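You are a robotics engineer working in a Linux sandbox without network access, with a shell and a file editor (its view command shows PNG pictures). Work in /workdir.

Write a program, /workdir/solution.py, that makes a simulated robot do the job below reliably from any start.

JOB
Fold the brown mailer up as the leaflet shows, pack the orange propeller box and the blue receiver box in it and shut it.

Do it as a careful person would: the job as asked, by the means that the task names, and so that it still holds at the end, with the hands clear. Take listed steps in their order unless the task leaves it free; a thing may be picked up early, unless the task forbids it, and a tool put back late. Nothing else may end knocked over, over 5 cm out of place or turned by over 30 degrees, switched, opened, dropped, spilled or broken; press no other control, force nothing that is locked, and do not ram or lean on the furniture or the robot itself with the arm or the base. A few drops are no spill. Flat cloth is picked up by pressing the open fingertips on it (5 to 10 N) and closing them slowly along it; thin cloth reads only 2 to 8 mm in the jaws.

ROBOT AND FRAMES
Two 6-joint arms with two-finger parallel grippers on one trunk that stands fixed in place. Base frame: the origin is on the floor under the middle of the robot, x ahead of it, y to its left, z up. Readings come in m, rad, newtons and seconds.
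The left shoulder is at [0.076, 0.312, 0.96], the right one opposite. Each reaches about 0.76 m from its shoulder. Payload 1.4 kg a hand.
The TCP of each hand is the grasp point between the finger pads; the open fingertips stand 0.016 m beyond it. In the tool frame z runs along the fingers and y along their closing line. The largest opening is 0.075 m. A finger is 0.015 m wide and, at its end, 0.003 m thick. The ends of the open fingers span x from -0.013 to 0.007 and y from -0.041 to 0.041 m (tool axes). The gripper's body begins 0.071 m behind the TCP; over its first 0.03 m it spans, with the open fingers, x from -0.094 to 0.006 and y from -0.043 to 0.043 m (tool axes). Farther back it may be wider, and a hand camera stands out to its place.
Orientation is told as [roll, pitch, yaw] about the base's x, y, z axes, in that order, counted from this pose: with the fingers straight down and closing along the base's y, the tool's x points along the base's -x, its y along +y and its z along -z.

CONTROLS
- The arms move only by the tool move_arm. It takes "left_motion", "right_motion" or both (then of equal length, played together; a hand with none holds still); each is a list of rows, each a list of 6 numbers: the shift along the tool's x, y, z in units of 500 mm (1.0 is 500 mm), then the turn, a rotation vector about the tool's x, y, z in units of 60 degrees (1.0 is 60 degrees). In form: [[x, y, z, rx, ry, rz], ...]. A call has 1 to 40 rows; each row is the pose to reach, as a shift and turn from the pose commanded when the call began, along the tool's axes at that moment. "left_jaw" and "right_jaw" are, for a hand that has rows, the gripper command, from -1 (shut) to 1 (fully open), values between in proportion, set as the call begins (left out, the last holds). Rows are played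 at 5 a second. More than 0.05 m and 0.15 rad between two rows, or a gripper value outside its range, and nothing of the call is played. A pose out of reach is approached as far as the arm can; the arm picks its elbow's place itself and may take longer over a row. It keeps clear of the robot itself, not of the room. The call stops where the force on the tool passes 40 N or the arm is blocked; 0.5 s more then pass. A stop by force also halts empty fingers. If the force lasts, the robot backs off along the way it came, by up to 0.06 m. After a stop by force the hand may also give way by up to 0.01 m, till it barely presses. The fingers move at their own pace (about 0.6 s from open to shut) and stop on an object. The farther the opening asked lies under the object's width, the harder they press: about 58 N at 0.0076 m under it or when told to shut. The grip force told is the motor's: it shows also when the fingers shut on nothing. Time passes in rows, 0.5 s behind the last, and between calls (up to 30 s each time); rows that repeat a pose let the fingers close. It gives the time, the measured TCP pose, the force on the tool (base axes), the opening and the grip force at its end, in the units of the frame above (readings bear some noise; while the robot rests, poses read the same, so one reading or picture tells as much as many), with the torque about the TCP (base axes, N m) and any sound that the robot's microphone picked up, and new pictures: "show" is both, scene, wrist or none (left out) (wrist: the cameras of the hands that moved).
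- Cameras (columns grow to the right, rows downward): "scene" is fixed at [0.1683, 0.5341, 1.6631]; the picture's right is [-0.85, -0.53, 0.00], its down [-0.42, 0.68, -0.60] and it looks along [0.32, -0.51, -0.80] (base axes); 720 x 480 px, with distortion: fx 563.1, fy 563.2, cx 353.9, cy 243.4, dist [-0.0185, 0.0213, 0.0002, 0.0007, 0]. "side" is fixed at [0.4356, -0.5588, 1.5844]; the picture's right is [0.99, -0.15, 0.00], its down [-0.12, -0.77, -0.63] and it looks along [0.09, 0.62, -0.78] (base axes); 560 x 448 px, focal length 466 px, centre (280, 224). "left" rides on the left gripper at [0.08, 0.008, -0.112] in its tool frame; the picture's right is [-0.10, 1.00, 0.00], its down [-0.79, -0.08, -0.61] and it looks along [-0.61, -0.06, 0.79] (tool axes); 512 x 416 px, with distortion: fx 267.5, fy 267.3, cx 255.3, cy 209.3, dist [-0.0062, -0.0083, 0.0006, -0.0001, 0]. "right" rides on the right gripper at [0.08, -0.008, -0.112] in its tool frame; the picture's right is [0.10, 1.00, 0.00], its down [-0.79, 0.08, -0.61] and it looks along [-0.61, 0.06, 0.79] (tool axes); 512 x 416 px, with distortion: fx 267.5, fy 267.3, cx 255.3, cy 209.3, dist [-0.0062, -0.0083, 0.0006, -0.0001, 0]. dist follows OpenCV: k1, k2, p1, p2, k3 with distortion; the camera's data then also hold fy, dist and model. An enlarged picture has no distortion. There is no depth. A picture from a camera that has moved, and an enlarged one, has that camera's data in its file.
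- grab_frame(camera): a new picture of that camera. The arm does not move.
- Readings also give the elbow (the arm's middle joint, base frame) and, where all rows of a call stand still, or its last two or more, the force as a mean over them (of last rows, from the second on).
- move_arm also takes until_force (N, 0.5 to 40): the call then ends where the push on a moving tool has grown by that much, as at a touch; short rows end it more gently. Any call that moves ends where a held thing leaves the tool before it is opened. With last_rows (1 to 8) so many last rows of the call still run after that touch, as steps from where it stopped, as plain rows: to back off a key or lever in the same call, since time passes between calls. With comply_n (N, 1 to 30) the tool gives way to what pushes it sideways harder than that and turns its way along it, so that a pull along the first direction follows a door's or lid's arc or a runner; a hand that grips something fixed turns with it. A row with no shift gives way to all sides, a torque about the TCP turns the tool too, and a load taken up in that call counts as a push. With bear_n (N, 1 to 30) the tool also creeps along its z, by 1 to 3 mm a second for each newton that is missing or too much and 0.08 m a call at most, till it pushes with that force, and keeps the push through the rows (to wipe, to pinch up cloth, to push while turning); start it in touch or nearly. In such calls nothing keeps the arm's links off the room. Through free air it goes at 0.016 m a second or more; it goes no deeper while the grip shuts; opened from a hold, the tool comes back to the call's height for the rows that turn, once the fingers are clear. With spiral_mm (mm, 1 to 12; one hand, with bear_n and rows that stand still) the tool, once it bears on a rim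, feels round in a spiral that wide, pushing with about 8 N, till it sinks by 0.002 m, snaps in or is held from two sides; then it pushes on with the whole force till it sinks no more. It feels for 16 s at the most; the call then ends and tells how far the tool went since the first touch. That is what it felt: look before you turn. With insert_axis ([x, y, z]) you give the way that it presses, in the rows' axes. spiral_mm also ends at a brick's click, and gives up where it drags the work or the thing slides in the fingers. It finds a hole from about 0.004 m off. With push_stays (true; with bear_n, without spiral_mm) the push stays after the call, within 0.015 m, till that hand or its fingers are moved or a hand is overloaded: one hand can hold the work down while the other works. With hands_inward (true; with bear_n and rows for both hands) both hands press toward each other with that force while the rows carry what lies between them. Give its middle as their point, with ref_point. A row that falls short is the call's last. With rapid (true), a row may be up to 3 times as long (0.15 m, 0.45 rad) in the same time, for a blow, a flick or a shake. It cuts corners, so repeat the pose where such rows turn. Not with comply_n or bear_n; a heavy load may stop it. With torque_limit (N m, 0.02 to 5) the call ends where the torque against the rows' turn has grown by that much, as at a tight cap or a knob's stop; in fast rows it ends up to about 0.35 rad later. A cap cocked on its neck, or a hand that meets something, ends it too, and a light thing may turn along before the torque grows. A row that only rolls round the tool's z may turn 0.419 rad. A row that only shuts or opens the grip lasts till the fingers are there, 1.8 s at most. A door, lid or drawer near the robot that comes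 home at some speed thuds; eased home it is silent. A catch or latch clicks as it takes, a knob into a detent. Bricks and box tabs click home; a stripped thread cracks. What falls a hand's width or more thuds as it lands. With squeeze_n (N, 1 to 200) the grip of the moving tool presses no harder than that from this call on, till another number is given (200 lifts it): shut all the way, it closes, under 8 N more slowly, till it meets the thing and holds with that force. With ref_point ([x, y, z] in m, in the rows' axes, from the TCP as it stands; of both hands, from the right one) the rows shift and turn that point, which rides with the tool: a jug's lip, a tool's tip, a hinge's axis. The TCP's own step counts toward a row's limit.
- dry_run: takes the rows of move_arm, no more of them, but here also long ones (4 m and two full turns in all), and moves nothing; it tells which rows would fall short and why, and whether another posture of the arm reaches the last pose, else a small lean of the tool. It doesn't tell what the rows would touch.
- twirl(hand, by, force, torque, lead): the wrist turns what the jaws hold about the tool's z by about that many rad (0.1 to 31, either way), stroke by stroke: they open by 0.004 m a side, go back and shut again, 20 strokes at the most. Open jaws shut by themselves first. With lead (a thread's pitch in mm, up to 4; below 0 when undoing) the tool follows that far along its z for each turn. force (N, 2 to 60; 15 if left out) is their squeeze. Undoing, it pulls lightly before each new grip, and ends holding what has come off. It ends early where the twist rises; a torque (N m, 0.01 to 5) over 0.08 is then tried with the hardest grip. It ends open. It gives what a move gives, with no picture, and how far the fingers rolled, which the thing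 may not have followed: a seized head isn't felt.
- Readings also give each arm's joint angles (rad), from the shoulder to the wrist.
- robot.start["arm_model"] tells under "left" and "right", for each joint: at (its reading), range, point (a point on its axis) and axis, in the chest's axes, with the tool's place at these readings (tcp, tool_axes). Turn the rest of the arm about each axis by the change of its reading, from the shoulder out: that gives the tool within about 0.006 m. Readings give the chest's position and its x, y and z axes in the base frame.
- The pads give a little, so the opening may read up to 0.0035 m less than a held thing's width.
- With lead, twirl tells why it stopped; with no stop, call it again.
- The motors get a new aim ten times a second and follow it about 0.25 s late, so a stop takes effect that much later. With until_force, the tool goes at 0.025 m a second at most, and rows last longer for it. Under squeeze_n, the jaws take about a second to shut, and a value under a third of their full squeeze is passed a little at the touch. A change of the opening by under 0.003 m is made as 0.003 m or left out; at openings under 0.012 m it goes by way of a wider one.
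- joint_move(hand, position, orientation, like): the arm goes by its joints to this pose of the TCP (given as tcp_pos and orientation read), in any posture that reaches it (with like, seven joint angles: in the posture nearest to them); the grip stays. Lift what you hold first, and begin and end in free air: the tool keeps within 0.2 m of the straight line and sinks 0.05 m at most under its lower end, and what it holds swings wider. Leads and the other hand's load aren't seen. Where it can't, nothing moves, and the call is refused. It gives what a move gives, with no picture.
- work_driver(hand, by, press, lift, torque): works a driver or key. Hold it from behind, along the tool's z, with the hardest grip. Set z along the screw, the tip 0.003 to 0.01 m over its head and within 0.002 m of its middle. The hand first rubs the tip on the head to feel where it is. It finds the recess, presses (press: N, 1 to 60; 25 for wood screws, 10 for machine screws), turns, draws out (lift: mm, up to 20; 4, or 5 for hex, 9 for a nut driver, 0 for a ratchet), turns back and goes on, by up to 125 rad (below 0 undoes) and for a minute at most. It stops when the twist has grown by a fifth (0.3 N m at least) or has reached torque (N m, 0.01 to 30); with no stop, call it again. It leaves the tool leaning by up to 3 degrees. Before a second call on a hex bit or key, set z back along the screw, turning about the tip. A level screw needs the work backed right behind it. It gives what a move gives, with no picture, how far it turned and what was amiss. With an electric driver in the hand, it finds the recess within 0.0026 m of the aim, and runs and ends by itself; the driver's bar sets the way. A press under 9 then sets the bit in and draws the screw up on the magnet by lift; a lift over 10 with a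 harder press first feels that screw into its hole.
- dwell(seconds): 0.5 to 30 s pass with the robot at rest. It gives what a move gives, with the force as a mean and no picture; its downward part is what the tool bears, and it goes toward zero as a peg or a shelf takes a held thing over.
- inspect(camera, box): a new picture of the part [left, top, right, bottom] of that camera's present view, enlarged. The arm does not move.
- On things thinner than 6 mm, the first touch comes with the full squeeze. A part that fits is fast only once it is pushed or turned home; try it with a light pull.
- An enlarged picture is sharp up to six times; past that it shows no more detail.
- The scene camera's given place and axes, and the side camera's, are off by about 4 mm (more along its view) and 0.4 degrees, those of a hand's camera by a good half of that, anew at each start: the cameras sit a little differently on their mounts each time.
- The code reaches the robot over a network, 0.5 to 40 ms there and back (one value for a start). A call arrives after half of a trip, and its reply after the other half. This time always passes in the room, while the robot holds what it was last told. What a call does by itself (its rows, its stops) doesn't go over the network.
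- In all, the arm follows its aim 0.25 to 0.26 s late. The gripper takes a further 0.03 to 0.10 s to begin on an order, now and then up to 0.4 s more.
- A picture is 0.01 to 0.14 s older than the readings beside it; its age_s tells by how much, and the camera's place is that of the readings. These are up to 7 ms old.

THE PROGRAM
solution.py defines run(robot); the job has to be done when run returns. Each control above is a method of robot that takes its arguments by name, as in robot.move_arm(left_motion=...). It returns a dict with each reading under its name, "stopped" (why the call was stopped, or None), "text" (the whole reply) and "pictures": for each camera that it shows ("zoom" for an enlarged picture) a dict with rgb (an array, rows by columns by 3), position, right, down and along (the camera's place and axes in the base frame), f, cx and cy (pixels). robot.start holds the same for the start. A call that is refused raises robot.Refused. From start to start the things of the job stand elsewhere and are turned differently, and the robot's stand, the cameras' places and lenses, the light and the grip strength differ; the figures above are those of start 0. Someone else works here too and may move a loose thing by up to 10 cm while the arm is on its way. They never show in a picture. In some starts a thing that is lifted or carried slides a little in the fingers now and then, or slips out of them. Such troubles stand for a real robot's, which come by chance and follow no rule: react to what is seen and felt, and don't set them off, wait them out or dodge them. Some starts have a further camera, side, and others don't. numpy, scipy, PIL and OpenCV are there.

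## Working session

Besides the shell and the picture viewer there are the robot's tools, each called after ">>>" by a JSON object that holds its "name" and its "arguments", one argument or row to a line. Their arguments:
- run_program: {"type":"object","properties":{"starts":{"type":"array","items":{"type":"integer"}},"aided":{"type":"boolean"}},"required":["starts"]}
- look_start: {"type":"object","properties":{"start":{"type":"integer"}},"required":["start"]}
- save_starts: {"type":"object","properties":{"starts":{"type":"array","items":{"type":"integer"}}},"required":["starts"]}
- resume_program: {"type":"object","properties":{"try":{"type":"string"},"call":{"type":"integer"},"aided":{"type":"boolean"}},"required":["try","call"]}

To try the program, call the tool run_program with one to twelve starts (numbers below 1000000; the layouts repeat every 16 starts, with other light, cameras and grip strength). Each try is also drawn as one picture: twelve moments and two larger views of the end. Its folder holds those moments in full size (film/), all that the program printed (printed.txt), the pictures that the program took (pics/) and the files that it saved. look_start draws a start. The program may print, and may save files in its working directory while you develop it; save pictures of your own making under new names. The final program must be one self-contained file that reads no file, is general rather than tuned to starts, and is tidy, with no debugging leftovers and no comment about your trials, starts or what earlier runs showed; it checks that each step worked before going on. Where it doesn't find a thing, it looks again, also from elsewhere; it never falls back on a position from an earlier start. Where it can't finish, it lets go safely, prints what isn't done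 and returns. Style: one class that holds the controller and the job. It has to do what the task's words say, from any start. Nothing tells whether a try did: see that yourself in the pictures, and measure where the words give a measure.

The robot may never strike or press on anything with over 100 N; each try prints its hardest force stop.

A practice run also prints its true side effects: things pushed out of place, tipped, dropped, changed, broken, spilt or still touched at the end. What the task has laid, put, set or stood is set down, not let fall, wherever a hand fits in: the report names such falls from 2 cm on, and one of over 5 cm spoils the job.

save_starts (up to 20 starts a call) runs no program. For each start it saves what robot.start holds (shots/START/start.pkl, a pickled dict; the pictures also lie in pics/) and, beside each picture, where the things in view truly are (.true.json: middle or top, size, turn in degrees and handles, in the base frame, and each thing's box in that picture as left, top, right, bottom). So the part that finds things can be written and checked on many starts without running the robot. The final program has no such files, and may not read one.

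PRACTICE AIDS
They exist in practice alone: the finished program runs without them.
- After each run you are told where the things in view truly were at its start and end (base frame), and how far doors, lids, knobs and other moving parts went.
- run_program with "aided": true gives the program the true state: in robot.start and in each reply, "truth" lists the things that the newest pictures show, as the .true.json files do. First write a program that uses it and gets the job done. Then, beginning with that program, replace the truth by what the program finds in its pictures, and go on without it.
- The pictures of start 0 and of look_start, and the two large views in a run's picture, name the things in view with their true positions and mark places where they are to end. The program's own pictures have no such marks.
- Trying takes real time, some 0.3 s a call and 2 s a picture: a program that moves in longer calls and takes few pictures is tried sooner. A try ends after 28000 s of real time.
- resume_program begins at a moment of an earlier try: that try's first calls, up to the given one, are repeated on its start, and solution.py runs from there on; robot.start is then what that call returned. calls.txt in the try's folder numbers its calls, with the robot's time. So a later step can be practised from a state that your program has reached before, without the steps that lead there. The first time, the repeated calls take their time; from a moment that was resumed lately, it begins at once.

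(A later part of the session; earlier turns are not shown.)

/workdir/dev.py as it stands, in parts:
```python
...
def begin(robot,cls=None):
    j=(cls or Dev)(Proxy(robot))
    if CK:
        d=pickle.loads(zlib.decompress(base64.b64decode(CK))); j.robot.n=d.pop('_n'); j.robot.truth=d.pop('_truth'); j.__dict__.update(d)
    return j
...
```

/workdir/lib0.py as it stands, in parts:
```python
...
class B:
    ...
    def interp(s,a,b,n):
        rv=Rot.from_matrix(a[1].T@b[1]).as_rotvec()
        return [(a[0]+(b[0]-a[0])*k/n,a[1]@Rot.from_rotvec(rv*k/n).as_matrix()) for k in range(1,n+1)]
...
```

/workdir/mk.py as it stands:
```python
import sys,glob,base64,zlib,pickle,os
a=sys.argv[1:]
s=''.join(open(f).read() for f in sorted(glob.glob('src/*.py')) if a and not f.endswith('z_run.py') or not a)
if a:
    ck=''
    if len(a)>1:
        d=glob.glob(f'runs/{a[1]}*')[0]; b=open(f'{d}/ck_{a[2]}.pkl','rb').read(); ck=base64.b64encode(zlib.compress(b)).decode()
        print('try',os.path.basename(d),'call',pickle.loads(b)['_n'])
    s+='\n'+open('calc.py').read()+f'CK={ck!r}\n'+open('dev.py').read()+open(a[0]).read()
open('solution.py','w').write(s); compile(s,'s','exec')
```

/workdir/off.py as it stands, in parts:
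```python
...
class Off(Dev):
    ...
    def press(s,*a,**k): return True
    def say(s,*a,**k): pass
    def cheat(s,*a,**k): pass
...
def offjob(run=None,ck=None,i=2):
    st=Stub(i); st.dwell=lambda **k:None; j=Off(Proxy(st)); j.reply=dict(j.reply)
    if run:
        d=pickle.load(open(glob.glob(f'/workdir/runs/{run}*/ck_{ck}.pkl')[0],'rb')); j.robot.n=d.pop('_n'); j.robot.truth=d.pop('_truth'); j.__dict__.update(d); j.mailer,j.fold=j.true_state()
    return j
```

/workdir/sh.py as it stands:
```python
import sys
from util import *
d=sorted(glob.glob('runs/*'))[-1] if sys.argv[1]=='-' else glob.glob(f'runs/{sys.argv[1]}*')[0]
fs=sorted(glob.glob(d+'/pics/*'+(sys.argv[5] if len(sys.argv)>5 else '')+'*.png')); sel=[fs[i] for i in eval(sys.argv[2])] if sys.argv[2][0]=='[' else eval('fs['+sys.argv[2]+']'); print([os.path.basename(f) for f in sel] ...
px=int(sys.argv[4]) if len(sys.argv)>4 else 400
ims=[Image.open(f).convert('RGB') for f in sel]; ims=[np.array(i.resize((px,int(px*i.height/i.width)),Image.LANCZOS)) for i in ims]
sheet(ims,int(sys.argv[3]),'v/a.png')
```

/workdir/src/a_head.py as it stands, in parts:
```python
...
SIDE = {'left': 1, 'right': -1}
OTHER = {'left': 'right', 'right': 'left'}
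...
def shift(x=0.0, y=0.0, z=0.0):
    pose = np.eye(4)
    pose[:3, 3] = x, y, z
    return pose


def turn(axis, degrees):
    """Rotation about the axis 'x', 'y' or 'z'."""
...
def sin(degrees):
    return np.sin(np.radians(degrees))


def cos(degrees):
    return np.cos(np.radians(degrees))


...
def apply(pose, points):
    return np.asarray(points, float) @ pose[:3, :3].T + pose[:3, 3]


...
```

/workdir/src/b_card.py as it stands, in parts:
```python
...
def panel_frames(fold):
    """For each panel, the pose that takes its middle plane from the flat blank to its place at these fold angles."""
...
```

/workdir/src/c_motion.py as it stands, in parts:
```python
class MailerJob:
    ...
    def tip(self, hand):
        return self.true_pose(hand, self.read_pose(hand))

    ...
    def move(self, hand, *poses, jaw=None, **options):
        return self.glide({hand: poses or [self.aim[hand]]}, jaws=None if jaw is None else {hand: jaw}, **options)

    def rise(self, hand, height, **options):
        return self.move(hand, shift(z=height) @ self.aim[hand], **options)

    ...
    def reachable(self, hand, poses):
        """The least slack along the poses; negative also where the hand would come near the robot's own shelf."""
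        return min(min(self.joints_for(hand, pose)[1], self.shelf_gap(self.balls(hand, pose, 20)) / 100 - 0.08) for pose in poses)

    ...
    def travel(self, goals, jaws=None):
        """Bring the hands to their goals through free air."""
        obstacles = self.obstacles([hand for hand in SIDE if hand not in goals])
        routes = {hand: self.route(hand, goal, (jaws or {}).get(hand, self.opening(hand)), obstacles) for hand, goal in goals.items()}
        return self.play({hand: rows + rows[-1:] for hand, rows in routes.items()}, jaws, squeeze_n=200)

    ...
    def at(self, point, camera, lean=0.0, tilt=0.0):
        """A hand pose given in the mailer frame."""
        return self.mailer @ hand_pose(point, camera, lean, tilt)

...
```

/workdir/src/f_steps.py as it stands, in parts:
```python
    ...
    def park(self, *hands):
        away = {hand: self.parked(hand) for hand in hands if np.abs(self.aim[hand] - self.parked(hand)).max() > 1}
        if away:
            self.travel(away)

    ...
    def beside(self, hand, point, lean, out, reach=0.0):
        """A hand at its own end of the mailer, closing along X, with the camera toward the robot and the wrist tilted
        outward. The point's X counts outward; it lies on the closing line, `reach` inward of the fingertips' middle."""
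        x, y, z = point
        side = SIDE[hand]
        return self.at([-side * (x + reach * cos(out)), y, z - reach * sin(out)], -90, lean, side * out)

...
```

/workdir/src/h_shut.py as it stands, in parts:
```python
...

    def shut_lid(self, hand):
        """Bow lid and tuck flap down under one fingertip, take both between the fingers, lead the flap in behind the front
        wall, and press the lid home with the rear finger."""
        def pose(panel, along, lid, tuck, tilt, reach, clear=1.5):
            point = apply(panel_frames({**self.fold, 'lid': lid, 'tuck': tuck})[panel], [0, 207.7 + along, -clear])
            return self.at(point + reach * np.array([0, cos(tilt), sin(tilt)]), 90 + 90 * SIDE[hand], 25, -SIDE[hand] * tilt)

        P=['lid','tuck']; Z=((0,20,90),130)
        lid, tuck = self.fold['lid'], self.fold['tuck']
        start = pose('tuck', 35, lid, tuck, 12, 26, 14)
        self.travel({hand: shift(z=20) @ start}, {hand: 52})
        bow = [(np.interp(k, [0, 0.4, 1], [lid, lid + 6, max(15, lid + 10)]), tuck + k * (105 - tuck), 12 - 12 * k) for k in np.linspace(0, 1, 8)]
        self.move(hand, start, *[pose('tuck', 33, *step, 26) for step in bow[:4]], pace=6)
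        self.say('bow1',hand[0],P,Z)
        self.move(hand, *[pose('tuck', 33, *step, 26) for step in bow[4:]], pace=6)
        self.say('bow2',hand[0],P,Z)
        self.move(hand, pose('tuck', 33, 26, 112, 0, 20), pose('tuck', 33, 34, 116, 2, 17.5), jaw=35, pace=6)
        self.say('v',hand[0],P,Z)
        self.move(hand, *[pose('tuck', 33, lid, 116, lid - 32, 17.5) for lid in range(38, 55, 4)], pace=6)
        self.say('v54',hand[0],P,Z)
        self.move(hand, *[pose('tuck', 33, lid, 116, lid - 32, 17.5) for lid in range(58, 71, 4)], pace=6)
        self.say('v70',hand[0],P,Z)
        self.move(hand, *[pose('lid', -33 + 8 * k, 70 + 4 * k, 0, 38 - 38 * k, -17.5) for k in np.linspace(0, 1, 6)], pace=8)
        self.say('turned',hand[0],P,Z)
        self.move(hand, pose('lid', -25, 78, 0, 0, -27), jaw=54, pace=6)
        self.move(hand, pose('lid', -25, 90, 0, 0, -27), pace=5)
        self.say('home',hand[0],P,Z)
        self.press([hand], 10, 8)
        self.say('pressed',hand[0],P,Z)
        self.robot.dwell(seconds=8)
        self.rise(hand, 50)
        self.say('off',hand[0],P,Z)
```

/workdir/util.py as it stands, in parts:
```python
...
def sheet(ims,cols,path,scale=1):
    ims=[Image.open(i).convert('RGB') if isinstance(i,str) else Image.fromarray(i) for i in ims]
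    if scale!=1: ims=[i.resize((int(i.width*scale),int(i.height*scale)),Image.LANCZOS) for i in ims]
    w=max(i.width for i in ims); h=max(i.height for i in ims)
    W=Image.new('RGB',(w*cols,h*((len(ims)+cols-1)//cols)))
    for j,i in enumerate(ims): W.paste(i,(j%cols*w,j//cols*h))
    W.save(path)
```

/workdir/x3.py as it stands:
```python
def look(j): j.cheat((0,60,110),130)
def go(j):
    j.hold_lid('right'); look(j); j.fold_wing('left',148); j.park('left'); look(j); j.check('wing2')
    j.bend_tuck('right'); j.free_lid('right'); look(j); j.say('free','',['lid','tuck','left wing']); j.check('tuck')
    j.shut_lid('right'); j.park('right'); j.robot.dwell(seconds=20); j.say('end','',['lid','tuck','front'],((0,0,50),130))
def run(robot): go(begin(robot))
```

```bash
cd /workdir; python - <<'E'
s=open('src/h_shut.py').read()
s=s[:s.index('    def shut_lid')]+'''    def shut_lid(self, hand):
        """Bow lid and tuck flap down under the front fingertip, with the other hand as a stop behind the mailer, lead the
        flap in behind the front wall, and press the lid home with the rear finger."""
        def pose(panel, along, lid, tuck, tilt, reach, clear=2.5):
            point = apply(panel_frames({**self.fold, 'lid': lid, 'tuck': tuck})[panel], [0, 207.7 + along, -clear])
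            return self.at(point + reach * np.array([0, cos(tilt), sin(tilt)]), 90 + 90 * SIDE[hand], 25, -SIDE[hand] * tilt)

        def stop(behind):
            return self.beside(OTHER[hand], [12, 57 + behind, 16], 0, 50)

        P=['lid','tuck']; Z=((0,20,90),130)
        lid, tuck = self.fold['lid'], self.fold['tuck']
        start = pose('tuck', 41, lid, tuck, 15, 26, 14)
        self.travel({hand: shift(z=20) @ start}, {hand: 52})
        bow = [pose('tuck', np.interp(k, [0, 0.4], [40, 35]), np.interp(k, [0, 0.6, 1], [lid, (2 * lid + 2) / 3, 2]), tuck + k * (98 - tuck), 15, 26)
               for k in np.linspace(0, 1, 10)]
        self.move(hand, start, *bow[:5], pace=6)
        self.say('bow1',hand[0],P,Z)
        self.move(hand, *bow[5:], pace=6)
        self.say('bow2',hand[0],P,Z)
        self.travel({OTHER[hand]: shift(z=15) @ stop(30)}, {OTHER[hand]: 0})
        self.move(OTHER[hand], stop(25), stop(0), pace=6, rest=2)
        self.say('stop','lr',P,Z)
        self.move(hand, *[pose('tuck', 35, lid, np.interp(lid, [2, 50], [98, 112]), 15, 26) for lid in range(6, 31, 4)], pace=7)
        self.say('30','lr',P,Z)
        self.move(hand, *[pose('tuck', 35, lid, np.interp(lid, [2, 50], [98, 112]), 20, 26) for lid in range(34, 55, 4)], pace=7)
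        self.say('54','lr',P,Z)
        self.move(hand, *[pose('tuck', 35, lid, 112, 20, 26) for lid in range(58, 67, 4)], pace=7)
        self.say('66','lr',P,Z)
        self.move(hand, pose('tuck', 35, 66, 112, 10, 26), pace=5)
        self.say('turned',hand[0],P,Z)
        self.move(hand, pose('lid', -48, 71, 0, 0, -31), jaw=62, pace=7)
        self.move(hand, pose('lid', -48, 76, 0, 0, -37), jaw=75, pace=6)
        self.say('open',hand[0],P,Z)
        self.move(hand, pose('lid', -48, 90, 0, 0, -37), pace=5)
        self.press([hand], 10, 8)
        self.say('pressed',hand[0],P,Z)
        self.move(OTHER[hand], stop(30), shift(z=50) @ stop(30))
        self.robot.dwell(seconds=8)
        self.rise(hand, 50)
        self.say('off',hand[0],P,Z)
'''
open('src/h_shut.py','w').write(s)
open('x3.py','w').write('''def look(j): j.cheat((0,60,110),130)
def go(j):
    j.shut_lid('right'); j.park('right','left'); j.robot.dwell(seconds=20); j.say('end','',['lid','tuck','front'],((0,0,50),130))
def run(robot): go(begin(robot))
''')
E
cat > t.py <<'E'
from off import *
j=offjob('062','tuck'); exec(open('x3.py').read()); go(j)
for pos in ((400,-60),(420,-77),(440,-90)):
    j.mailer=shift(*pos)@turn('z',-90); print([[round(float(j.reachable(h,[j.beside(h,[12,y,z],0,t) for y,z in((57,16),(87,66))])),2) for t in (35,50,60)] for h in SIDE])
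E
python t.py; python mk.py x3.py 062 tuck
```

```text
[[0.38, 0.75, 0.6], [0.75, 0.66, 0.49]]
[[0.0, 0.45, 0.61], [0.61, 0.66, 0.48]]
[[-0.37, 0.11, 0.37], [0.35, 0.49, 0.47]]
try 062_start2 call 441
```

>>> {"name": "resume_program", "arguments": {
  "try": "062_start2",
  "call": 441,
  "aided": true
}}

```text
start 2: the program ran to its end; ended at 818 s after 30 calls; force stops 0; side effects: none; picture: runs/063_start2/film.png
truly, at the start (base frame, m): brown mailer middle [0.392, -0.06, 0.741], turned -84.0 degrees; orange propeller box middle [0.579, 0.179, 0.748], turned 143.0 degrees; brown mailer inside top [0.396, -0.06, 0.742], turned -84.0 degrees; blue receiver box middle [0.53, -0.328, 0.748], turned -76.0 degrees; arm middle [0.406, 0.555, 0.763], turned -140.0 degrees; gold thumb nut middle [0.459, 0.546, 0.768], turned -90.0 degrees; top deck middle [0.459, 0.6, 0.766], turned -90.0 degrees; carbon bottom plate middle [0.459, 0.6, 0.754], turned -90.0 degrees; scrap tray middle [0.469, 0.345, 0.755], turned -90.0 degrees; arm middle [0.512, 0.555, 0.763], turned -40.0 degrees; arm middle [0.406, 0.645, 0.763], turned 140.0 degrees; gold thumb nut middle [0.459, 0.654, 0.768], turned -90.0 degrees; quadcopter motor middle [0.334, -0.57, 0.754], turned 30.0 degrees; quadcopter motor middle [0.334, -0.635, 0.754], turned -50.0 degrees; yellow flight battery middle [0.409, -0.565, 0.75], turned -78.0 degrees; arm middle [0.512, 0.645, 0.763], turned 40.0 degrees
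truly, at the end (base frame, m): brown mailer middle [0.415, -0.075, 0.741], turned -91.0 degrees; orange propeller box middle [0.441, -0.074, 0.75], turned 88.0 degrees; brown mailer inside top [0.419, -0.075, 0.742], turned -91.0 degrees; blue receiver box middle [0.396, -0.07, 0.75], turned -90.0 degrees; brown mailer right lid wing middle [0.41, -0.152, 0.808], turned to 92.0 degrees (shut 90.0, open 0.0); brown mailer right wall top middle [0.414, -0.159, 0.798], turned to 87.2 degrees (shut 90.0, open 0.0); scrap tray middle [0.469, 0.345, 0.755], turned -90.0 degrees; brown mailer right outer wall middle [0.414, -0.161, 0.77], turned to 89.5 degrees (shut 90.0, open 0.0); brown mailer right inner wall middle [0.414, -0.156, 0.77], turned to 92.1 degrees (shut 90.0, open 0.0); brown mailer tuck flap middle [0.357, -0.075, 0.845], turned to 51.7 degrees (shut 90.0, open 0.0); arm middle [0.406, 0.555, 0.763], turned -140.0 degrees; brown mailer lid middle [0.423, -0.075, 0.825], turned to 55.4 degrees (shut 90.0, open 0.0); quadcopter motor middle [0.334, -0.57, 0.754], turned 30.0 degrees; brown mailer front wall middle [0.365, -0.075, 0.769], turned to 90.9 degrees (shut 90.0, open 0.0); gold thumb nut middle [0.459, 0.546, 0.768], turned -90.0 degrees; yellow flight battery middle [0.409, -0.565, 0.75], turned -78.0 degrees
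truly, parts that move: brown mailer right lid wing turns from 90 (shut) to 0 (open) degrees: 92.1 at the start, 92 to 92.1 on the way, 92 at the end; brown mailer right wall top turns from 90 (shut) to 0 (open) degrees: 87.1 at the start, 87.1 to 87.2 on the way, 87.2 at the end; brown mailer right outer wall turns from 90 (shut) to 0 (open) degrees: 89.5 at the start, 89.5 to 89.5 on the way, 89.5 at the end; brown mailer right inner wall turns from 90 (shut) to 0 (open) degrees: 92.2 at the start, 92.1 to 92.2 on the way, 92.1 at the end; brown mailer tuck flap turns from 90 (shut) to 0 (open) degrees: 33.9 at the start, 32.6 to 104.2 on the way, 51.7 at the end; brown mailer lid turns from 90 (shut) to 0 (open) degrees: -17.1 at the start, -25 to 87.4 on the way, 55.4 at the end; brown mailer back wall turns from 90 (shut) to 0 (open) degrees: 91 at the start, 89.9 to 91.4 on the way, 91.3 at the end; brown mailer front wall turns from 90 (shut) to 0 (open) degrees: 89.7 at the start, 89.7 to 91.4 on the way, 90.9 at the end
444 bow1 r [ -0.2  76.6 181.3] e [-0.2  0.6  0.7] F [1. 1. 1.] w 52.4 [-15.7, 81.2] [0. 0.] 0 0
446 bow2 r [ -0.1  36.8 160.3] e [-0.1 -0.4 -0.1] F [-1.  1.  2.] w 52.4 [6.6, 104.2] [0. 0.] 0 0
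450 stop l [-12.7  55.5  16.2] e [-0.7 -1.5  0.2] F [ 1.  2. -1.] w 0.0 r [  0.   36.5 160.1] e [ 0.  -0.7 -0.3] F [0. 1. 1.] w 52.4 [6.9, 104.1] [0. 0.] 0 0
452 30 l [-12.6  55.6  16.2] e [-0.6 -1.4  0.2] F [-0.  1. -1.] w 0.0 r [  0.3  -4.6 124.6] e [ 0.3 -4.4 -2.4] F [1. 1. 0.] w 52.4 [39.8, 102.5] [0. 1.] 0 0
454 54 l [-12.6  55.9  16.2] e [-0.6 -1.1  0.2] F [ 0.  3. -1.] w 0.0 r [  1.1 -21.7  89.5] e [ 1.1 -5.3 -2.1] F [ 1. -2.  1.] w 52.4 [62.3, 99.1] [0. 1.] 0 0
456 66 l [-12.5  56.3  16.2] e [-0.5 -0.7  0.2] F [-0.  2. -1.] w 0.0 r [  1.4 -25.3  71.4] e [ 1.4 -5.7 -0.5] F [ 1. -2.  5.] w 52.8 [73.9, 92.0] [0. 2.] 0 0
458 turned r [  1.5 -24.2  67.2] e [ 1.5 -5.8 -0.4] F [ 1. -3.  3.] w 52.4 [83.1, 71.6] [0. 3.] 1 0
461 open r [ -1.3 -31.1  73.5] e [-1.3  4.7  1. ] F [0. 1. 2.] w 74.9 [76.7, 61.5] [0. 2.] 1 0
464 pressed r [ -1.2 -32.6  63.1] e [-1.2  5.3  4.5] F [ 2. -1.  9.] w 74.5 [87.3, 53.6] [0. 1.] 1 0
468 off r [ -0.  -37.8 106.1] e [-0.   0.1 -2.5] F [-0. -0. -1.] w 74.5 [55.4, 51.7] [ 0. -2.] -1 0
471 end [55.4, 51.7, 90.9] [ 0. -2.] -1 0
```

```bash
cd /workdir; python - <<'E'
s=open('src/h_shut.py').read()
a=s.index("        self.move(hand, *[pose('tuck', 35, lid, np.interp(lid, [2, 50], [98, 112]), 15, 26)"); b=s.index("        self.say('turned'")
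s=s[:a]+'''        lead = np.zeros(3)
        for rise, radius, tilt in ((64, 97, 15), (52, 95, 17), (40, 93, 20), (30, 92, 20), (24, 92, 20), (23, 92, 20), (14, 92, 20), (5, 92, 20), (5, 92, 10)):
            pad = [0, 51 - radius * cos(rise) + 26 * cos(tilt), 59.5 + radius * sin(rise) + 26 * sin(tilt)]
            goal = self.at(pad, 90 + 90 * SIDE[hand], 25, -SIDE[hand] * tilt)
            self.move(hand, shift(*lead) @ goal, pace=7)
            lead[:2] += 0.7 * (goal - self.tip(hand))[:2, 3]
            self.say(rise,hand[0],P,Z)
'''+s[b:].replace("        self.say('turned',hand[0],P,Z)\n","")
s=s.replace("        self.say('bow1',hand[0],P,Z)\n","").replace("""*bow[:5], pace=6)
        self.move(hand, *bow[5:], pace=6)""","*bow, pace=6)")
open('src/h_shut.py','w').write(s)
E
python mk.py x3.py 062 tuck
```

```text
try 062_start2 call 441
```

>>> {"name": "resume_program", "arguments": {
  "try": "062_start2",
  "call": 441,
  "aided": true
}}

```text
start 2: the program ran to its end; ended at 822 s after 41 calls; force stops 0; side effects: none; picture: runs/064_start2/film.png
truly, at the start (base frame, m): brown mailer middle [0.392, -0.06, 0.741], turned -84.0 degrees; orange propeller box middle [0.579, 0.179, 0.748], turned 143.0 degrees; brown mailer inside top [0.396, -0.06, 0.742], turned -84.0 degrees; blue receiver box middle [0.53, -0.328, 0.748], turned -76.0 degrees; arm middle [0.406, 0.555, 0.763], turned -140.0 degrees; gold thumb nut middle [0.459, 0.546, 0.768], turned -90.0 degrees; top deck middle [0.459, 0.6, 0.766], turned -90.0 degrees; carbon bottom plate middle [0.459, 0.6, 0.754], turned -90.0 degrees; scrap tray middle [0.469, 0.345, 0.755], turned -90.0 degrees; arm middle [0.512, 0.555, 0.763], turned -40.0 degrees; arm middle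 [0.406, 0.645, 0.763], turned 140.0 degrees; gold thumb nut middle [0.459, 0.654, 0.768], turned -90.0 degrees; quadcopter motor middle [0.334, -0.57, 0.754], turned 30.0 degrees; quadcopter motor middle [0.334, -0.635, 0.754], turned -50.0 degrees; yellow flight battery middle [0.409, -0.565, 0.75], turned -78.0 degrees; arm middle [0.512, 0.645, 0.763], turned 40.0 degrees
truly, at the end (base frame, m): brown mailer middle [0.412, -0.074, 0.741], turned -89.0 degrees; orange propeller box middle [0.437, -0.073, 0.75], turned 89.0 degrees; brown mailer inside top [0.416, -0.074, 0.742], turned -89.0 degrees; blue receiver box middle [0.391, -0.07, 0.75], turned -89.0 degrees; brown mailer right wall top middle [0.413, -0.158, 0.798], turned to 87.2 degrees (shut 90.0, open 0.0); scrap tray middle [0.469, 0.345, 0.755], turned -90.0 degrees; brown mailer right outer wall middle [0.413, -0.16, 0.77], turned to 89.5 degrees (shut 90.0, open 0.0); brown mailer right inner wall middle [0.413, -0.155, 0.77], turned to 92.1 degrees (shut 90.0, open 0.0); brown mailer right lid wing middle [0.413, -0.151, 0.775], turned to 92.0 degrees (shut 90.0, open 0.0); arm middle [0.406, 0.555, 0.763], turned -140.0 degrees; quadcopter motor middle [0.334, -0.57, 0.754], turned 30.0 degrees; brown mailer front wall middle [0.36, -0.075, 0.769], turned to 89.4 degrees (shut 90.0, open 0.0); brown mailer tuck flap middle [0.362, -0.075, 0.768], turned to 88.0 degrees (shut 90.0, open 0.0); brown mailer lid middle [0.412, -0.074, 0.796], turned to 91.5 degrees (shut 90.0, open 0.0); gold thumb nut middle [0.459, 0.546, 0.768], turned -90.0 degrees; yellow flight battery middle [0.409, -0.565, 0.75], turned -78.0 degrees
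truly, parts that move: brown mailer tuck flap turns from 90 (shut) to 0 (open) degrees: 56.2 at the start, 56.2 to 117.9 on the way, 88 at the end; brown mailer right lid wing turns from 90 (shut) to 0 (open) degrees: 92.1 at the start, 92 to 92.1 on the way, 92 at the end; brown mailer lid turns from 90 (shut) to 0 (open) degrees: -23 at the start, -23 to 91.5 on the way, 91.5 at the end; brown mailer left lid wing turns from 90 (shut) to 0 (open) degrees: 87.5 at the start, 87.5 to 89 on the way, 89 at the end; brown mailer right wall top turns from 90 (shut) to 0 (open) degrees: 87.1 at the start, 87.1 to 87.2 on the way, 87.2 at the end; brown mailer right inner wall turns from 90 (shut) to 0 (open) degrees: 92.1 at the start, 92.1 to 92.1 on the way, 92.1 at the end; brown mailer right outer wall turns from 90 (shut) to 0 (open) degrees: 89.5 at the start, 89.5 to 89.5 on the way, 89.5 at the end; brown mailer back wall turns from 90 (shut) to 0 (open) degrees: 90.2 at the start, 90.1 to 91.3 on the way, 90.9 at the end
444 bow2 r [  0.2  36.4 161.1] e [ 0.2 -0.8  0.8] F [0. 0. 2.] w 52.4 [6.5, 102.3] [0. 0.] 0 0
448 stop l [-12.8  54.1  16.3] e [-0.8 -2.9  0.3] F [ 1.  2. -1.] w 0.0 r [  0.2  36.1 161. ] e [ 0.2 -1.1  0.6] F [-0.  0.  2.] w 52.4 [6.7, 102.2] [0. 0.] 0 0
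450 64 r [  0.   33.1 154.4] e [ 0.  -0.4  1. ] F [1. 0. 3.] w 52.4 [9.8, 111.8] [0. 0.] 0 0
452 52 r [  0.1  14.  140.5] e [ 0.1 -3.7 -1.5] F [-0.  0.  2.] w 52.4 [24.9, 113.7] [0. 0.] 0 0
454 40 r [  0.4   1.8 126.6] e [ 0.5 -5.  -1.6] F [ 0. -0.  2.] w 52.4 [36.9, 117.0] [0. 0.] 0 0
456 30 r [  0.9  -5.4 113.3] e [ 1.3 -5.5 -1.1] F [ 0. -0.  1.] w 52.4 [46.5, 117.9] [0. 0.] 0 0
458 24 r [  0.5  -9.2 104.1] e [ 1.5 -5.7 -1.7] F [ 1. -3.  3.] w 52.8 [52.8, 117.9] [0. 0.] 0 0
460 23 r [  0.1  -9.9 103.1] e [ 1.5 -6.2 -1.3] F [ 1. -1.  2.] w 52.4 [53.1, 117.4] [0. 0.] 0 0
462 14 r [ -0.1 -13.6  89.7] e [ 1.4 -5.7 -1. ] F [-1. -2.  2.] w 52.4 [60.4, 116.2] [0. 0.] 0 0
464 5 r [ -0.4 -15.4  75. ] e [ 1.  -5.  -1.5] F [ 1. -2.  2.] w 52.4 [68.0, 114.6] [0. 0.] 0 0
466 5 r [ -0.5 -12.2  73.1] e [ 0.6 -2.4  1.1] F [ 2. -3.  4.] w 52.1 [71.2, 117.1] [0. 1.] 0 0
469 open r [ -2.1 -29.6  73.1] e [-2.1  6.2  0.6] F [0. 2. 1.] w 74.9 [74.3, 101.6] [-1. -6.] 1 0
474 pressed r [ -1.8 -31.5  60.1] e [-1.8  6.5  5.6] F [ 1. -1. 10.] w 74.9 [91.1, 88.5] [-1. -6.] 1 0
479 off r [  1.3 -37.8 102.6] e [ 1.3  0.1 -1.8] F [ 0.  1. -0.] w 74.9 [91.5, 88.0] [-1. -5.] 1 0
482 end [91.5, 88.0, 89.4] [-1. -5.] 1 0
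```

```bash
cd /workdir; python sh.py - "[3,5,7,8,10,11,12,14]" 4 300
```

```text
['508_zoom.png', '512_zoom.png', '516_zoom.png', '518_zoom.png', '522_zoom.png', '524_zoom.png', '527_zoom.png', '538_zoom.png']
```

View /workdir/v/a.png

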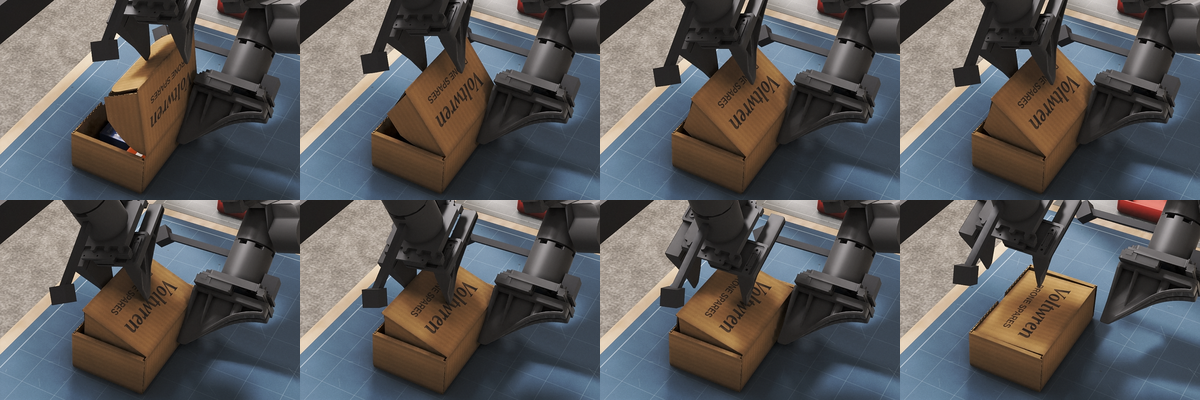

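```bash
cd /workdir; cat fit.py | head -120; echo ------; cat cal3.py | head -130; cat calc.py | cut -c1-900
```

```text
from util import *
from scipy.spatial.transform import Rotation as Rot
from scipy.optimize import least_squares
from scipy.ndimage import map_coordinates
HALF=[(0,-97.8),(5.2,-99.2),(9.1,-103),(10.5,-108.2),(84,-108.2),(84,-107),(106,-106),(130.5,-91.5),(130.5,-57),(127,-53),(131,-52),(143.5,-52),(143.5,-49.3),(203.6,-46.3),(203.6,46.3),(143.5,49.3),(143.5,52),(131,52),(127,53),(130.5,57),(130.5,91.5),(106,106),(84,107),(84,110.5),(92,114),(100,120),(110,130),(120,142.5),(127,154),(127,187),(78,204.5),(78,208.5),(74,208.5),(74,238),(72.3,247),(67.5,254),(60.5,259),(52,260.5)]
OUT=np.array(HALF+[(-x,y) for x,y in HALF[::-1][:-1]],float)/1000
def samples(poly,step=0.005,minlen=0.008):
    P=[];T=[]
    for a,b in zip(poly,np.roll(poly,-1,0)):
        L=np.linalg.norm(b-a)
        if L<minlen: continue
        n=max(1,int(L/step))
        for k in range(n): P.append(a+(b-a)*(0.15+0.7*(k+.5)/n if L<0.03 else (0.003+(L-0.006)*(k+.5)/n)/L)); T.append((b-a)/L)
    return np.array(P),np.array(T)
def warm(rgb):
    f=rgb.astype(np.float32); return (f[...,0]-f[...,2])/(f.sum(-1)+30)
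def moved(p,x):
    R=Rot.from_rotvec(x[3:]).as_matrix(); q=dict(p)
    q['position']=p['position']+x[:3]
    for k in('right','down','along'): q[k]=R@p[k]
    return q
def edges(p,P,T,rng,W,Lin):
    uv=project(p,P); t=project(p,P+T*1e-3)-uv; t/=np.linalg.norm(t,axis=1)[:,None]
    n=np.c_[-t[:,1],t[:,0]]  # outward
    s=np.arange(-rng-3,rng+3.1,0.5)
    Q=uv[:,None]+n[:,None]*s[None,:,None]
    w=map_coordinates(W,[Q[...,1],Q[...,0]],order=1,cval=np.nan)
    l=map_coordinates(Lin,[Q[...,1],Q[...,0]],order=1,cval=np.nan)
    g=np.nan_to_num(l[:,:-2]-l[:,2:])[:,5:-5]
    ok=(w[:,:-12]>0.07)&(w[:,12:]<-0.03)
    g=np.where(ok,g,0); k=g.argmax(1); good=g.max(1)>4
    d=np.zeros(len(P))
    for i in np.where(good)[0]:
        a=max(0,k[i]-3); gg=np.maximum(g[i,a:k[i]+4],0); d[i]=(gg*s[6:-6][a:k[i]+4]).sum()/gg.sum()
    return uv+n*d[:,None],n,good
def fitcam(p,o,yaw,rngs=(25,12,6,3)):
    P2,T2=samples(OUT); c,s=np.cos(yaw),np.sin(yaw); R=np.array([[c,-s],[s,c]])
    P=np.c_[P2@R.T+o[:2],np.full(len(P2),0.7415)]; T=np.c_[T2@R.T,np.zeros(len(P2))]
    W=warm(p['rgb']); Lin=p['rgb'][...,0].astype(np.float32); x=np.zeros(6)
    for r in rngs:
        E,n,g=edges(moved(p,x),P,T,r,W,Lin)
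        f=lambda x:np.r_[((project(moved(p,x),P[g])-E[g])*n[g]).sum(1),x[:3]/0.02,x[3:]/0.1]
        x=least_squares(f,x,loss='soft_l1' if r>6 else 'cauchy',f_scale=max(.5,r/6),x_scale=0.01).x
    res=f(x)[:-6]
    return x,g,res,P2
if __name__=='__main__':
    np.set_printoptions(precision=1,suppress=True,linewidth=200)
    log=pickle.load(open('runs/003_start2/log.pkl','rb'))
    for f,l in zip(sorted(glob.glob('runs/003_start2/pics/*left.png'))[1:],log):
        p=loadpic(f); x,g,res,_=fitcam(p,np.array([0.392,-0.06]),np.radians(-84))
        tcp=np.array(l['left_tcp_pos']); d=p['position']+x[:3]+Rot.from_rotvec(x[3:]).apply(tcp-p['position'])-tcp
        print(f[-12:],x[:3]*1000,np.degrees(x[3:]),g.sum(),round(np.median(abs(res)),2),'tcp err',d*1000)
    for c in ('scene','side'):
        p=loadpic(f'runs/003_start2/pics/000_{c}.png'); x,g,res,_=fitcam(p,np.array([0.392,-0.06]),np.radians(-84));print(c,x[:3]*1000,np.degrees(x[3:]),g.sum(),round(np.median(abs(res)),2))
------
exec(open('cal2.py').read().split('for use in')[0])
use=['off','tp','tr','bp','br','sag']; res={}
for st,(am,m,log) in D.items():
    for h in('left','right'):
        A=Arm(am[h]); L=[l for l in log if l['h']==h and l['ok']]
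        for l in L: l['g']=grav(A,joints(l,h)); l['qm']=0; l['dir']=0
        def un(v):
            x={k:np.zeros(n) for k,(n,s) in SZ.items()}; i=0
            for k in use: x[k]=v[i:i+SZ[k][0]]*SZ[k][1]; i+=SZ[k][0]
            return x
        def f(v):
            x=un(v); r=[]
            for l in L:
                a,R=model(A,l,x,use); r.append(np.r_[(a-l['true'][0])/0.001,Rot.from_matrix(R@l['true'][1].T).as_rotvec()/0.004])
            return np.r_[np.ravel(r),v]
        n=sum(SZ[k][0] for k in use); v=least_squares(f,np.zeros(n),loss='cauchy').x
        res[st,h]={k:un(v)[k].round(6).tolist() for k in use}
open('calc.py','w').write('CAL='+repr(res)+'\n')
CAL={(2, 'left'): {'off': [-0.011542, -0.007269, 0.000135, 0.046503, -0.048635, 0.033497], 'tp': [0.003535, 0.001142, -0.001154], 'tr': [-0.003504, -0.00065, -0.033433], 'bp': [0.012366, 0.004792, -0.001821], 'br': [0.008159, -0.009732, 0.003412], 'sag': [-0.0, 0.00098, 0.001123, 0.005844, 0.004043, 4e-05]}, (2, 'right'): {'off': [0.001727, 0.003532, -0.006871, 0.046814, 0.011456, -0.002601], 'tp': [0.003684, -0.002812, -0.004571], 'tr': [0.001459, 0.001147, -0.001163], 'bp': [0.010455, 0.000695, -0.003892], 'br': [-0.000366, -0.014766, 0.000482], 'sag': [0.0, 0.000521, 0.001586, 0.008748, 0.017227, -0.000181]}, (10, 'left'): {'off': [-0.001274, 0.001131, 0.021093, 0.007682, -0.008655, 0.00879], 'tp': [-0.001681, 0.000658, 0.000265], 'tr': [-0.003529, -0.000398, -0.009783], 'bp': [0.007524, 0.000453, -0.003687], 'br': [0.005508, -0.032096, 0.000191], 'sag': [-0.0, 0.000818, 0.000926, 0.0
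```

```bash
cd /workdir; ls runs/003*/ runs/003*/pics | head -40; tail -40 runs/003*/solution.py; cat shots/2/pics/000_left.json; python - <<'E'
import pickle
s=pickle.load(open('shots/2/start.pkl','rb')); print(s.keys()); print({k:v for k,v in s['pictures']['left'].items() if k!='rgb'})
E
```

```text
runs/003_start2/:
calls.txt
film
film.png
log.pkl
pics
printed.txt
solution.py

runs/003_start2/pics:
000_left.json
000_left.png
000_right.json
000_right.png
000_scene.json
000_scene.png
000_side.json
000_side.png
001_left.json
001_left.png
002_zoom.json
002_zoom.png
003_zoom.json
003_zoom.png
004_left.json
004_left.png
006_zoom.json
006_zoom.png
007_zoom.json
007_zoom.png
008_left.json
008_left.png
010_zoom.json
010_zoom.png
011_zoom.json
011_zoom.png
012_left.json
012_left.png
013_zoom.json
013_zoom.png
            for h,p in paths.items(): s.cmd[h]=p[i:i+40][-1]
            if s.last['stopped']:
                print('STOP',s.last['stopped']); break
        return s.last
    def go(s,step=0.03,jaws={},show=None,hold=0,kw={},**t):
        t={h:(np.array(v[0],float),v[1]) for h,v in t.items()}
        n=max(s.nsteps(s.cmd[h],t[h],step) for h in t)
        k=dict(kw)
        if show: k['show']=show
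        return s.play({h:s.interp(s.cmd[h],t[h],n)+[t[h]]*hold for h in t},jaws,**k)
    def rep(s,h,tag=''):
        p,R=read_pose(s.last,h); c=s.cmd[h]
        print(tag,h,'t',s.last['time_s'],'pos',p,'err mm',np.round((p-c[0])*1000,1),'rot',np.round(Rot.from_matrix(R@c[1].T).as_rotvec(degrees=True),1),'F',s.last[h+'_force'],'w',s.last[h+'_grip_width'])
def project(p,P):
    d=np.asarray(P,float)-p['position']
    z=d@p['along']; x=d@p['right']/z; y=d@p['down']/z
    if 'dist' in p:
        k1,k2,p1,p2,k3=p['dist']; r2=x*x+y*y; s=1+k1*r2+k2*r2*r2+k3*r2**3
        x,y=x*s+2*p1*x*y+p2*(r2+2*x*x), y*s+p1*(r2+2*y*y)+2*p2*x*y
    return np.stack([p['f']*x+p['cx'],p.get('fy',p['f'])*y+p['cy']],-1)
def zoom(b,cam,P,half):
    p=b.r.start['pictures'][cam]
    uv=project(p,P); r=p['f']*half/np.linalg.norm(np.array(P)-p['position'])
    H,W=p['rgb'].shape[:2]
    return b.r.inspect(camera=cam,box=[int(max(0,uv[0]-r)),int(max(0,uv[1]-r)),int(min(W,uv[0]+r)),int(min(H,uv[1]+r))])
def run(robot):
    b=B(robot)
    for c in ('scene','side'): print(c,robot.start['pictures'][c]['position'],robot.start['pictures'][c]['along'])
    t0=time.time()
    P=np.array([0.42,0.05,0.86])
    log=[]
    for (r,p,y),j in (((0,0,0),1),((0,0,0),-1),((0,0,-90),1),((0,0,-90),-1),((-50,0,0),1),((0,-50,-90),0)):
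        r_=b.go(left=(P,rpy(r,p,y)),jaws={'left':j},hold=4,show='wrist'); b.rep('left')
        q,R=read_pose(b.last,'left')
        for c in ('scene','side'): zoom(b,c,q+R@[-0.02,0,-0.06],0.13)
        log.append({k:v for k,v in r_.items() if k!='pictures'})
    print(r_['text']); print(r_.keys())
    print(robot.dry_run(left_motion=[[0,0,0,0,0,0],[1,0,0,0,0,0],[-1,0,0,0,0,0]])['text'])
    pickle.dump(log,open('log.pkl','wb'))
    print('wall',time.time()-t0)
{"position": [0.2775, 0.4919, 1.0627], "right": [0.0954, 0.9954, 0.01], "down": [0.7852, -0.0814, 0.6139], "along": [0.6119, -0.0507, -0.7893], "f": 267.5, "cx": 255.3, "cy": 209.3, "fy": 267.3, "dist": [-0.0062, -0.0083, 0.0006, -0.0001, 0], "model": "radial", "age_s": 0.03}dict_keys(['stopped', 'text', 'time_s', 'left_tcp_pos', 'left_orientation', 'left_force', 'left_moment', 'left_grip_width', 'left_finger_force', 'left_joint angles', 'left_elbow', 'right_tcp_pos', 'right_orientation', 'right_force', 'right_moment', 'right_grip_width', 'right_finger_force', 'right_joint angles', 'right_elbow', 'chest position', 'chest axes', 'pictures', 'arm_model'])
{'position': array([0.2775, 0.4919, 1.0627]), 'right': array([0.0954, 0.9954, 0.01  ]), 'down': array([ 0.7852, -0.0814,  0.6139]), 'along': array([ 0.6119, -0.0507, -0.7893]), 'f': 267.5, 'cx': 255.3, 'cy': 209.3, 'fy': 267.3, 'dist': array([-0.0062, -0.0083,  0.0006, -0.0001,  0.    ]), 'model': 'radial', 'age_s': 0.03}
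```

```bash
cd /workdir; python - <<'E'
from util import *
ims=[np.array(Image.open(f'shots/{i}/pics/000_scene.png').convert('RGB').resize((400,267),Image.LANCZOS)) for i in range(16)]
sheet(ims,4,'v/a.png')
ims=[np.array(Image.open(f).convert('RGB').resize((384,312),Image.LANCZOS)) for f in sorted(glob.glob('runs/004*/pics/*left.png'))[:16:2]+sorted(glob.glob('runs/005*/pics/*right.png'))[1:16:4]]
sheet(ims,4,'v/b.png')
for i in range(16):
    s=pickle.load(open(f'shots/{i}/start.pkl','rb'))['pictures']; print(i,[(k,s[k]['position'].round(2).tolist(),round(s[k]['f'])) for k in ('scene','side') if k in s], round(s['left']['f']))
E
```

```text
0 [('scene', [0.17, 0.53, 1.66], 563), ('side', [0.44, -0.56, 1.58], 466)] 268
1 [('scene', [0.01, -0.7, 1.33], 542), ('side', [0.14, 0.67, 1.33], 615)] 268
2 [('scene', [0.75, -0.77, 1.43], 597), ('side', [-0.12, 1.29, 1.91], 615)] 268
3 [('scene', [0.61, 0.57, 1.65], 628), ('side', [0.01, 0.23, 2.14], 615)] 268
4 [('scene', [0.62, -0.82, 1.51], 578), ('side', [0.28, -0.16, 1.88], 308)] 268
5 [('scene', [0.07, 0.6, 1.43], 569), ('side', [0.71, 0.85, 1.72], 615)] 268
6 [('scene', [0.22, 0.61, 1.49], 458), ('side', [0.59, -0.75, 1.47], 507)] 268
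7 [('scene', [0.71, 0.62, 1.56], 632), ('side', [0.1, 0.04, 1.81], 603)] 268
8 [('scene', [0.17, 0.56, 1.51], 492), ('side', [0.01, 1.1, 2.0], 615)] 268
9 [('scene', [0.3, 0.53, 1.45], 558), ('side', [0.74, -0.7, 1.47], 475)] 268
10 [('scene', [0.31, -0.71, 1.6], 632), ('side', [0.73, 0.82, 1.43], 546)] 268
11 [('scene', [0.64, 0.63, 1.51], 591), ('side', [-0.24, 1.55, 2.31], 615)] 268
12 [('scene', [0.28, 0.65, 1.48], 495), ('side', [0.71, -0.63, 1.48], 588)] 268
13 [('scene', [0.2, -0.78, 1.44], 626), ('side', [0.51, 0.46, 1.54], 532)] 268
14 [('scene', [0.18, -0.59, 1.73], 632), ('side', [-0.11, 0.72, 2.34], 615)] 268
15 [('scene', [-0.06, -0.84, 1.53], 632), ('side', [0.34, 0.67, 1.6], 555)] 268
```

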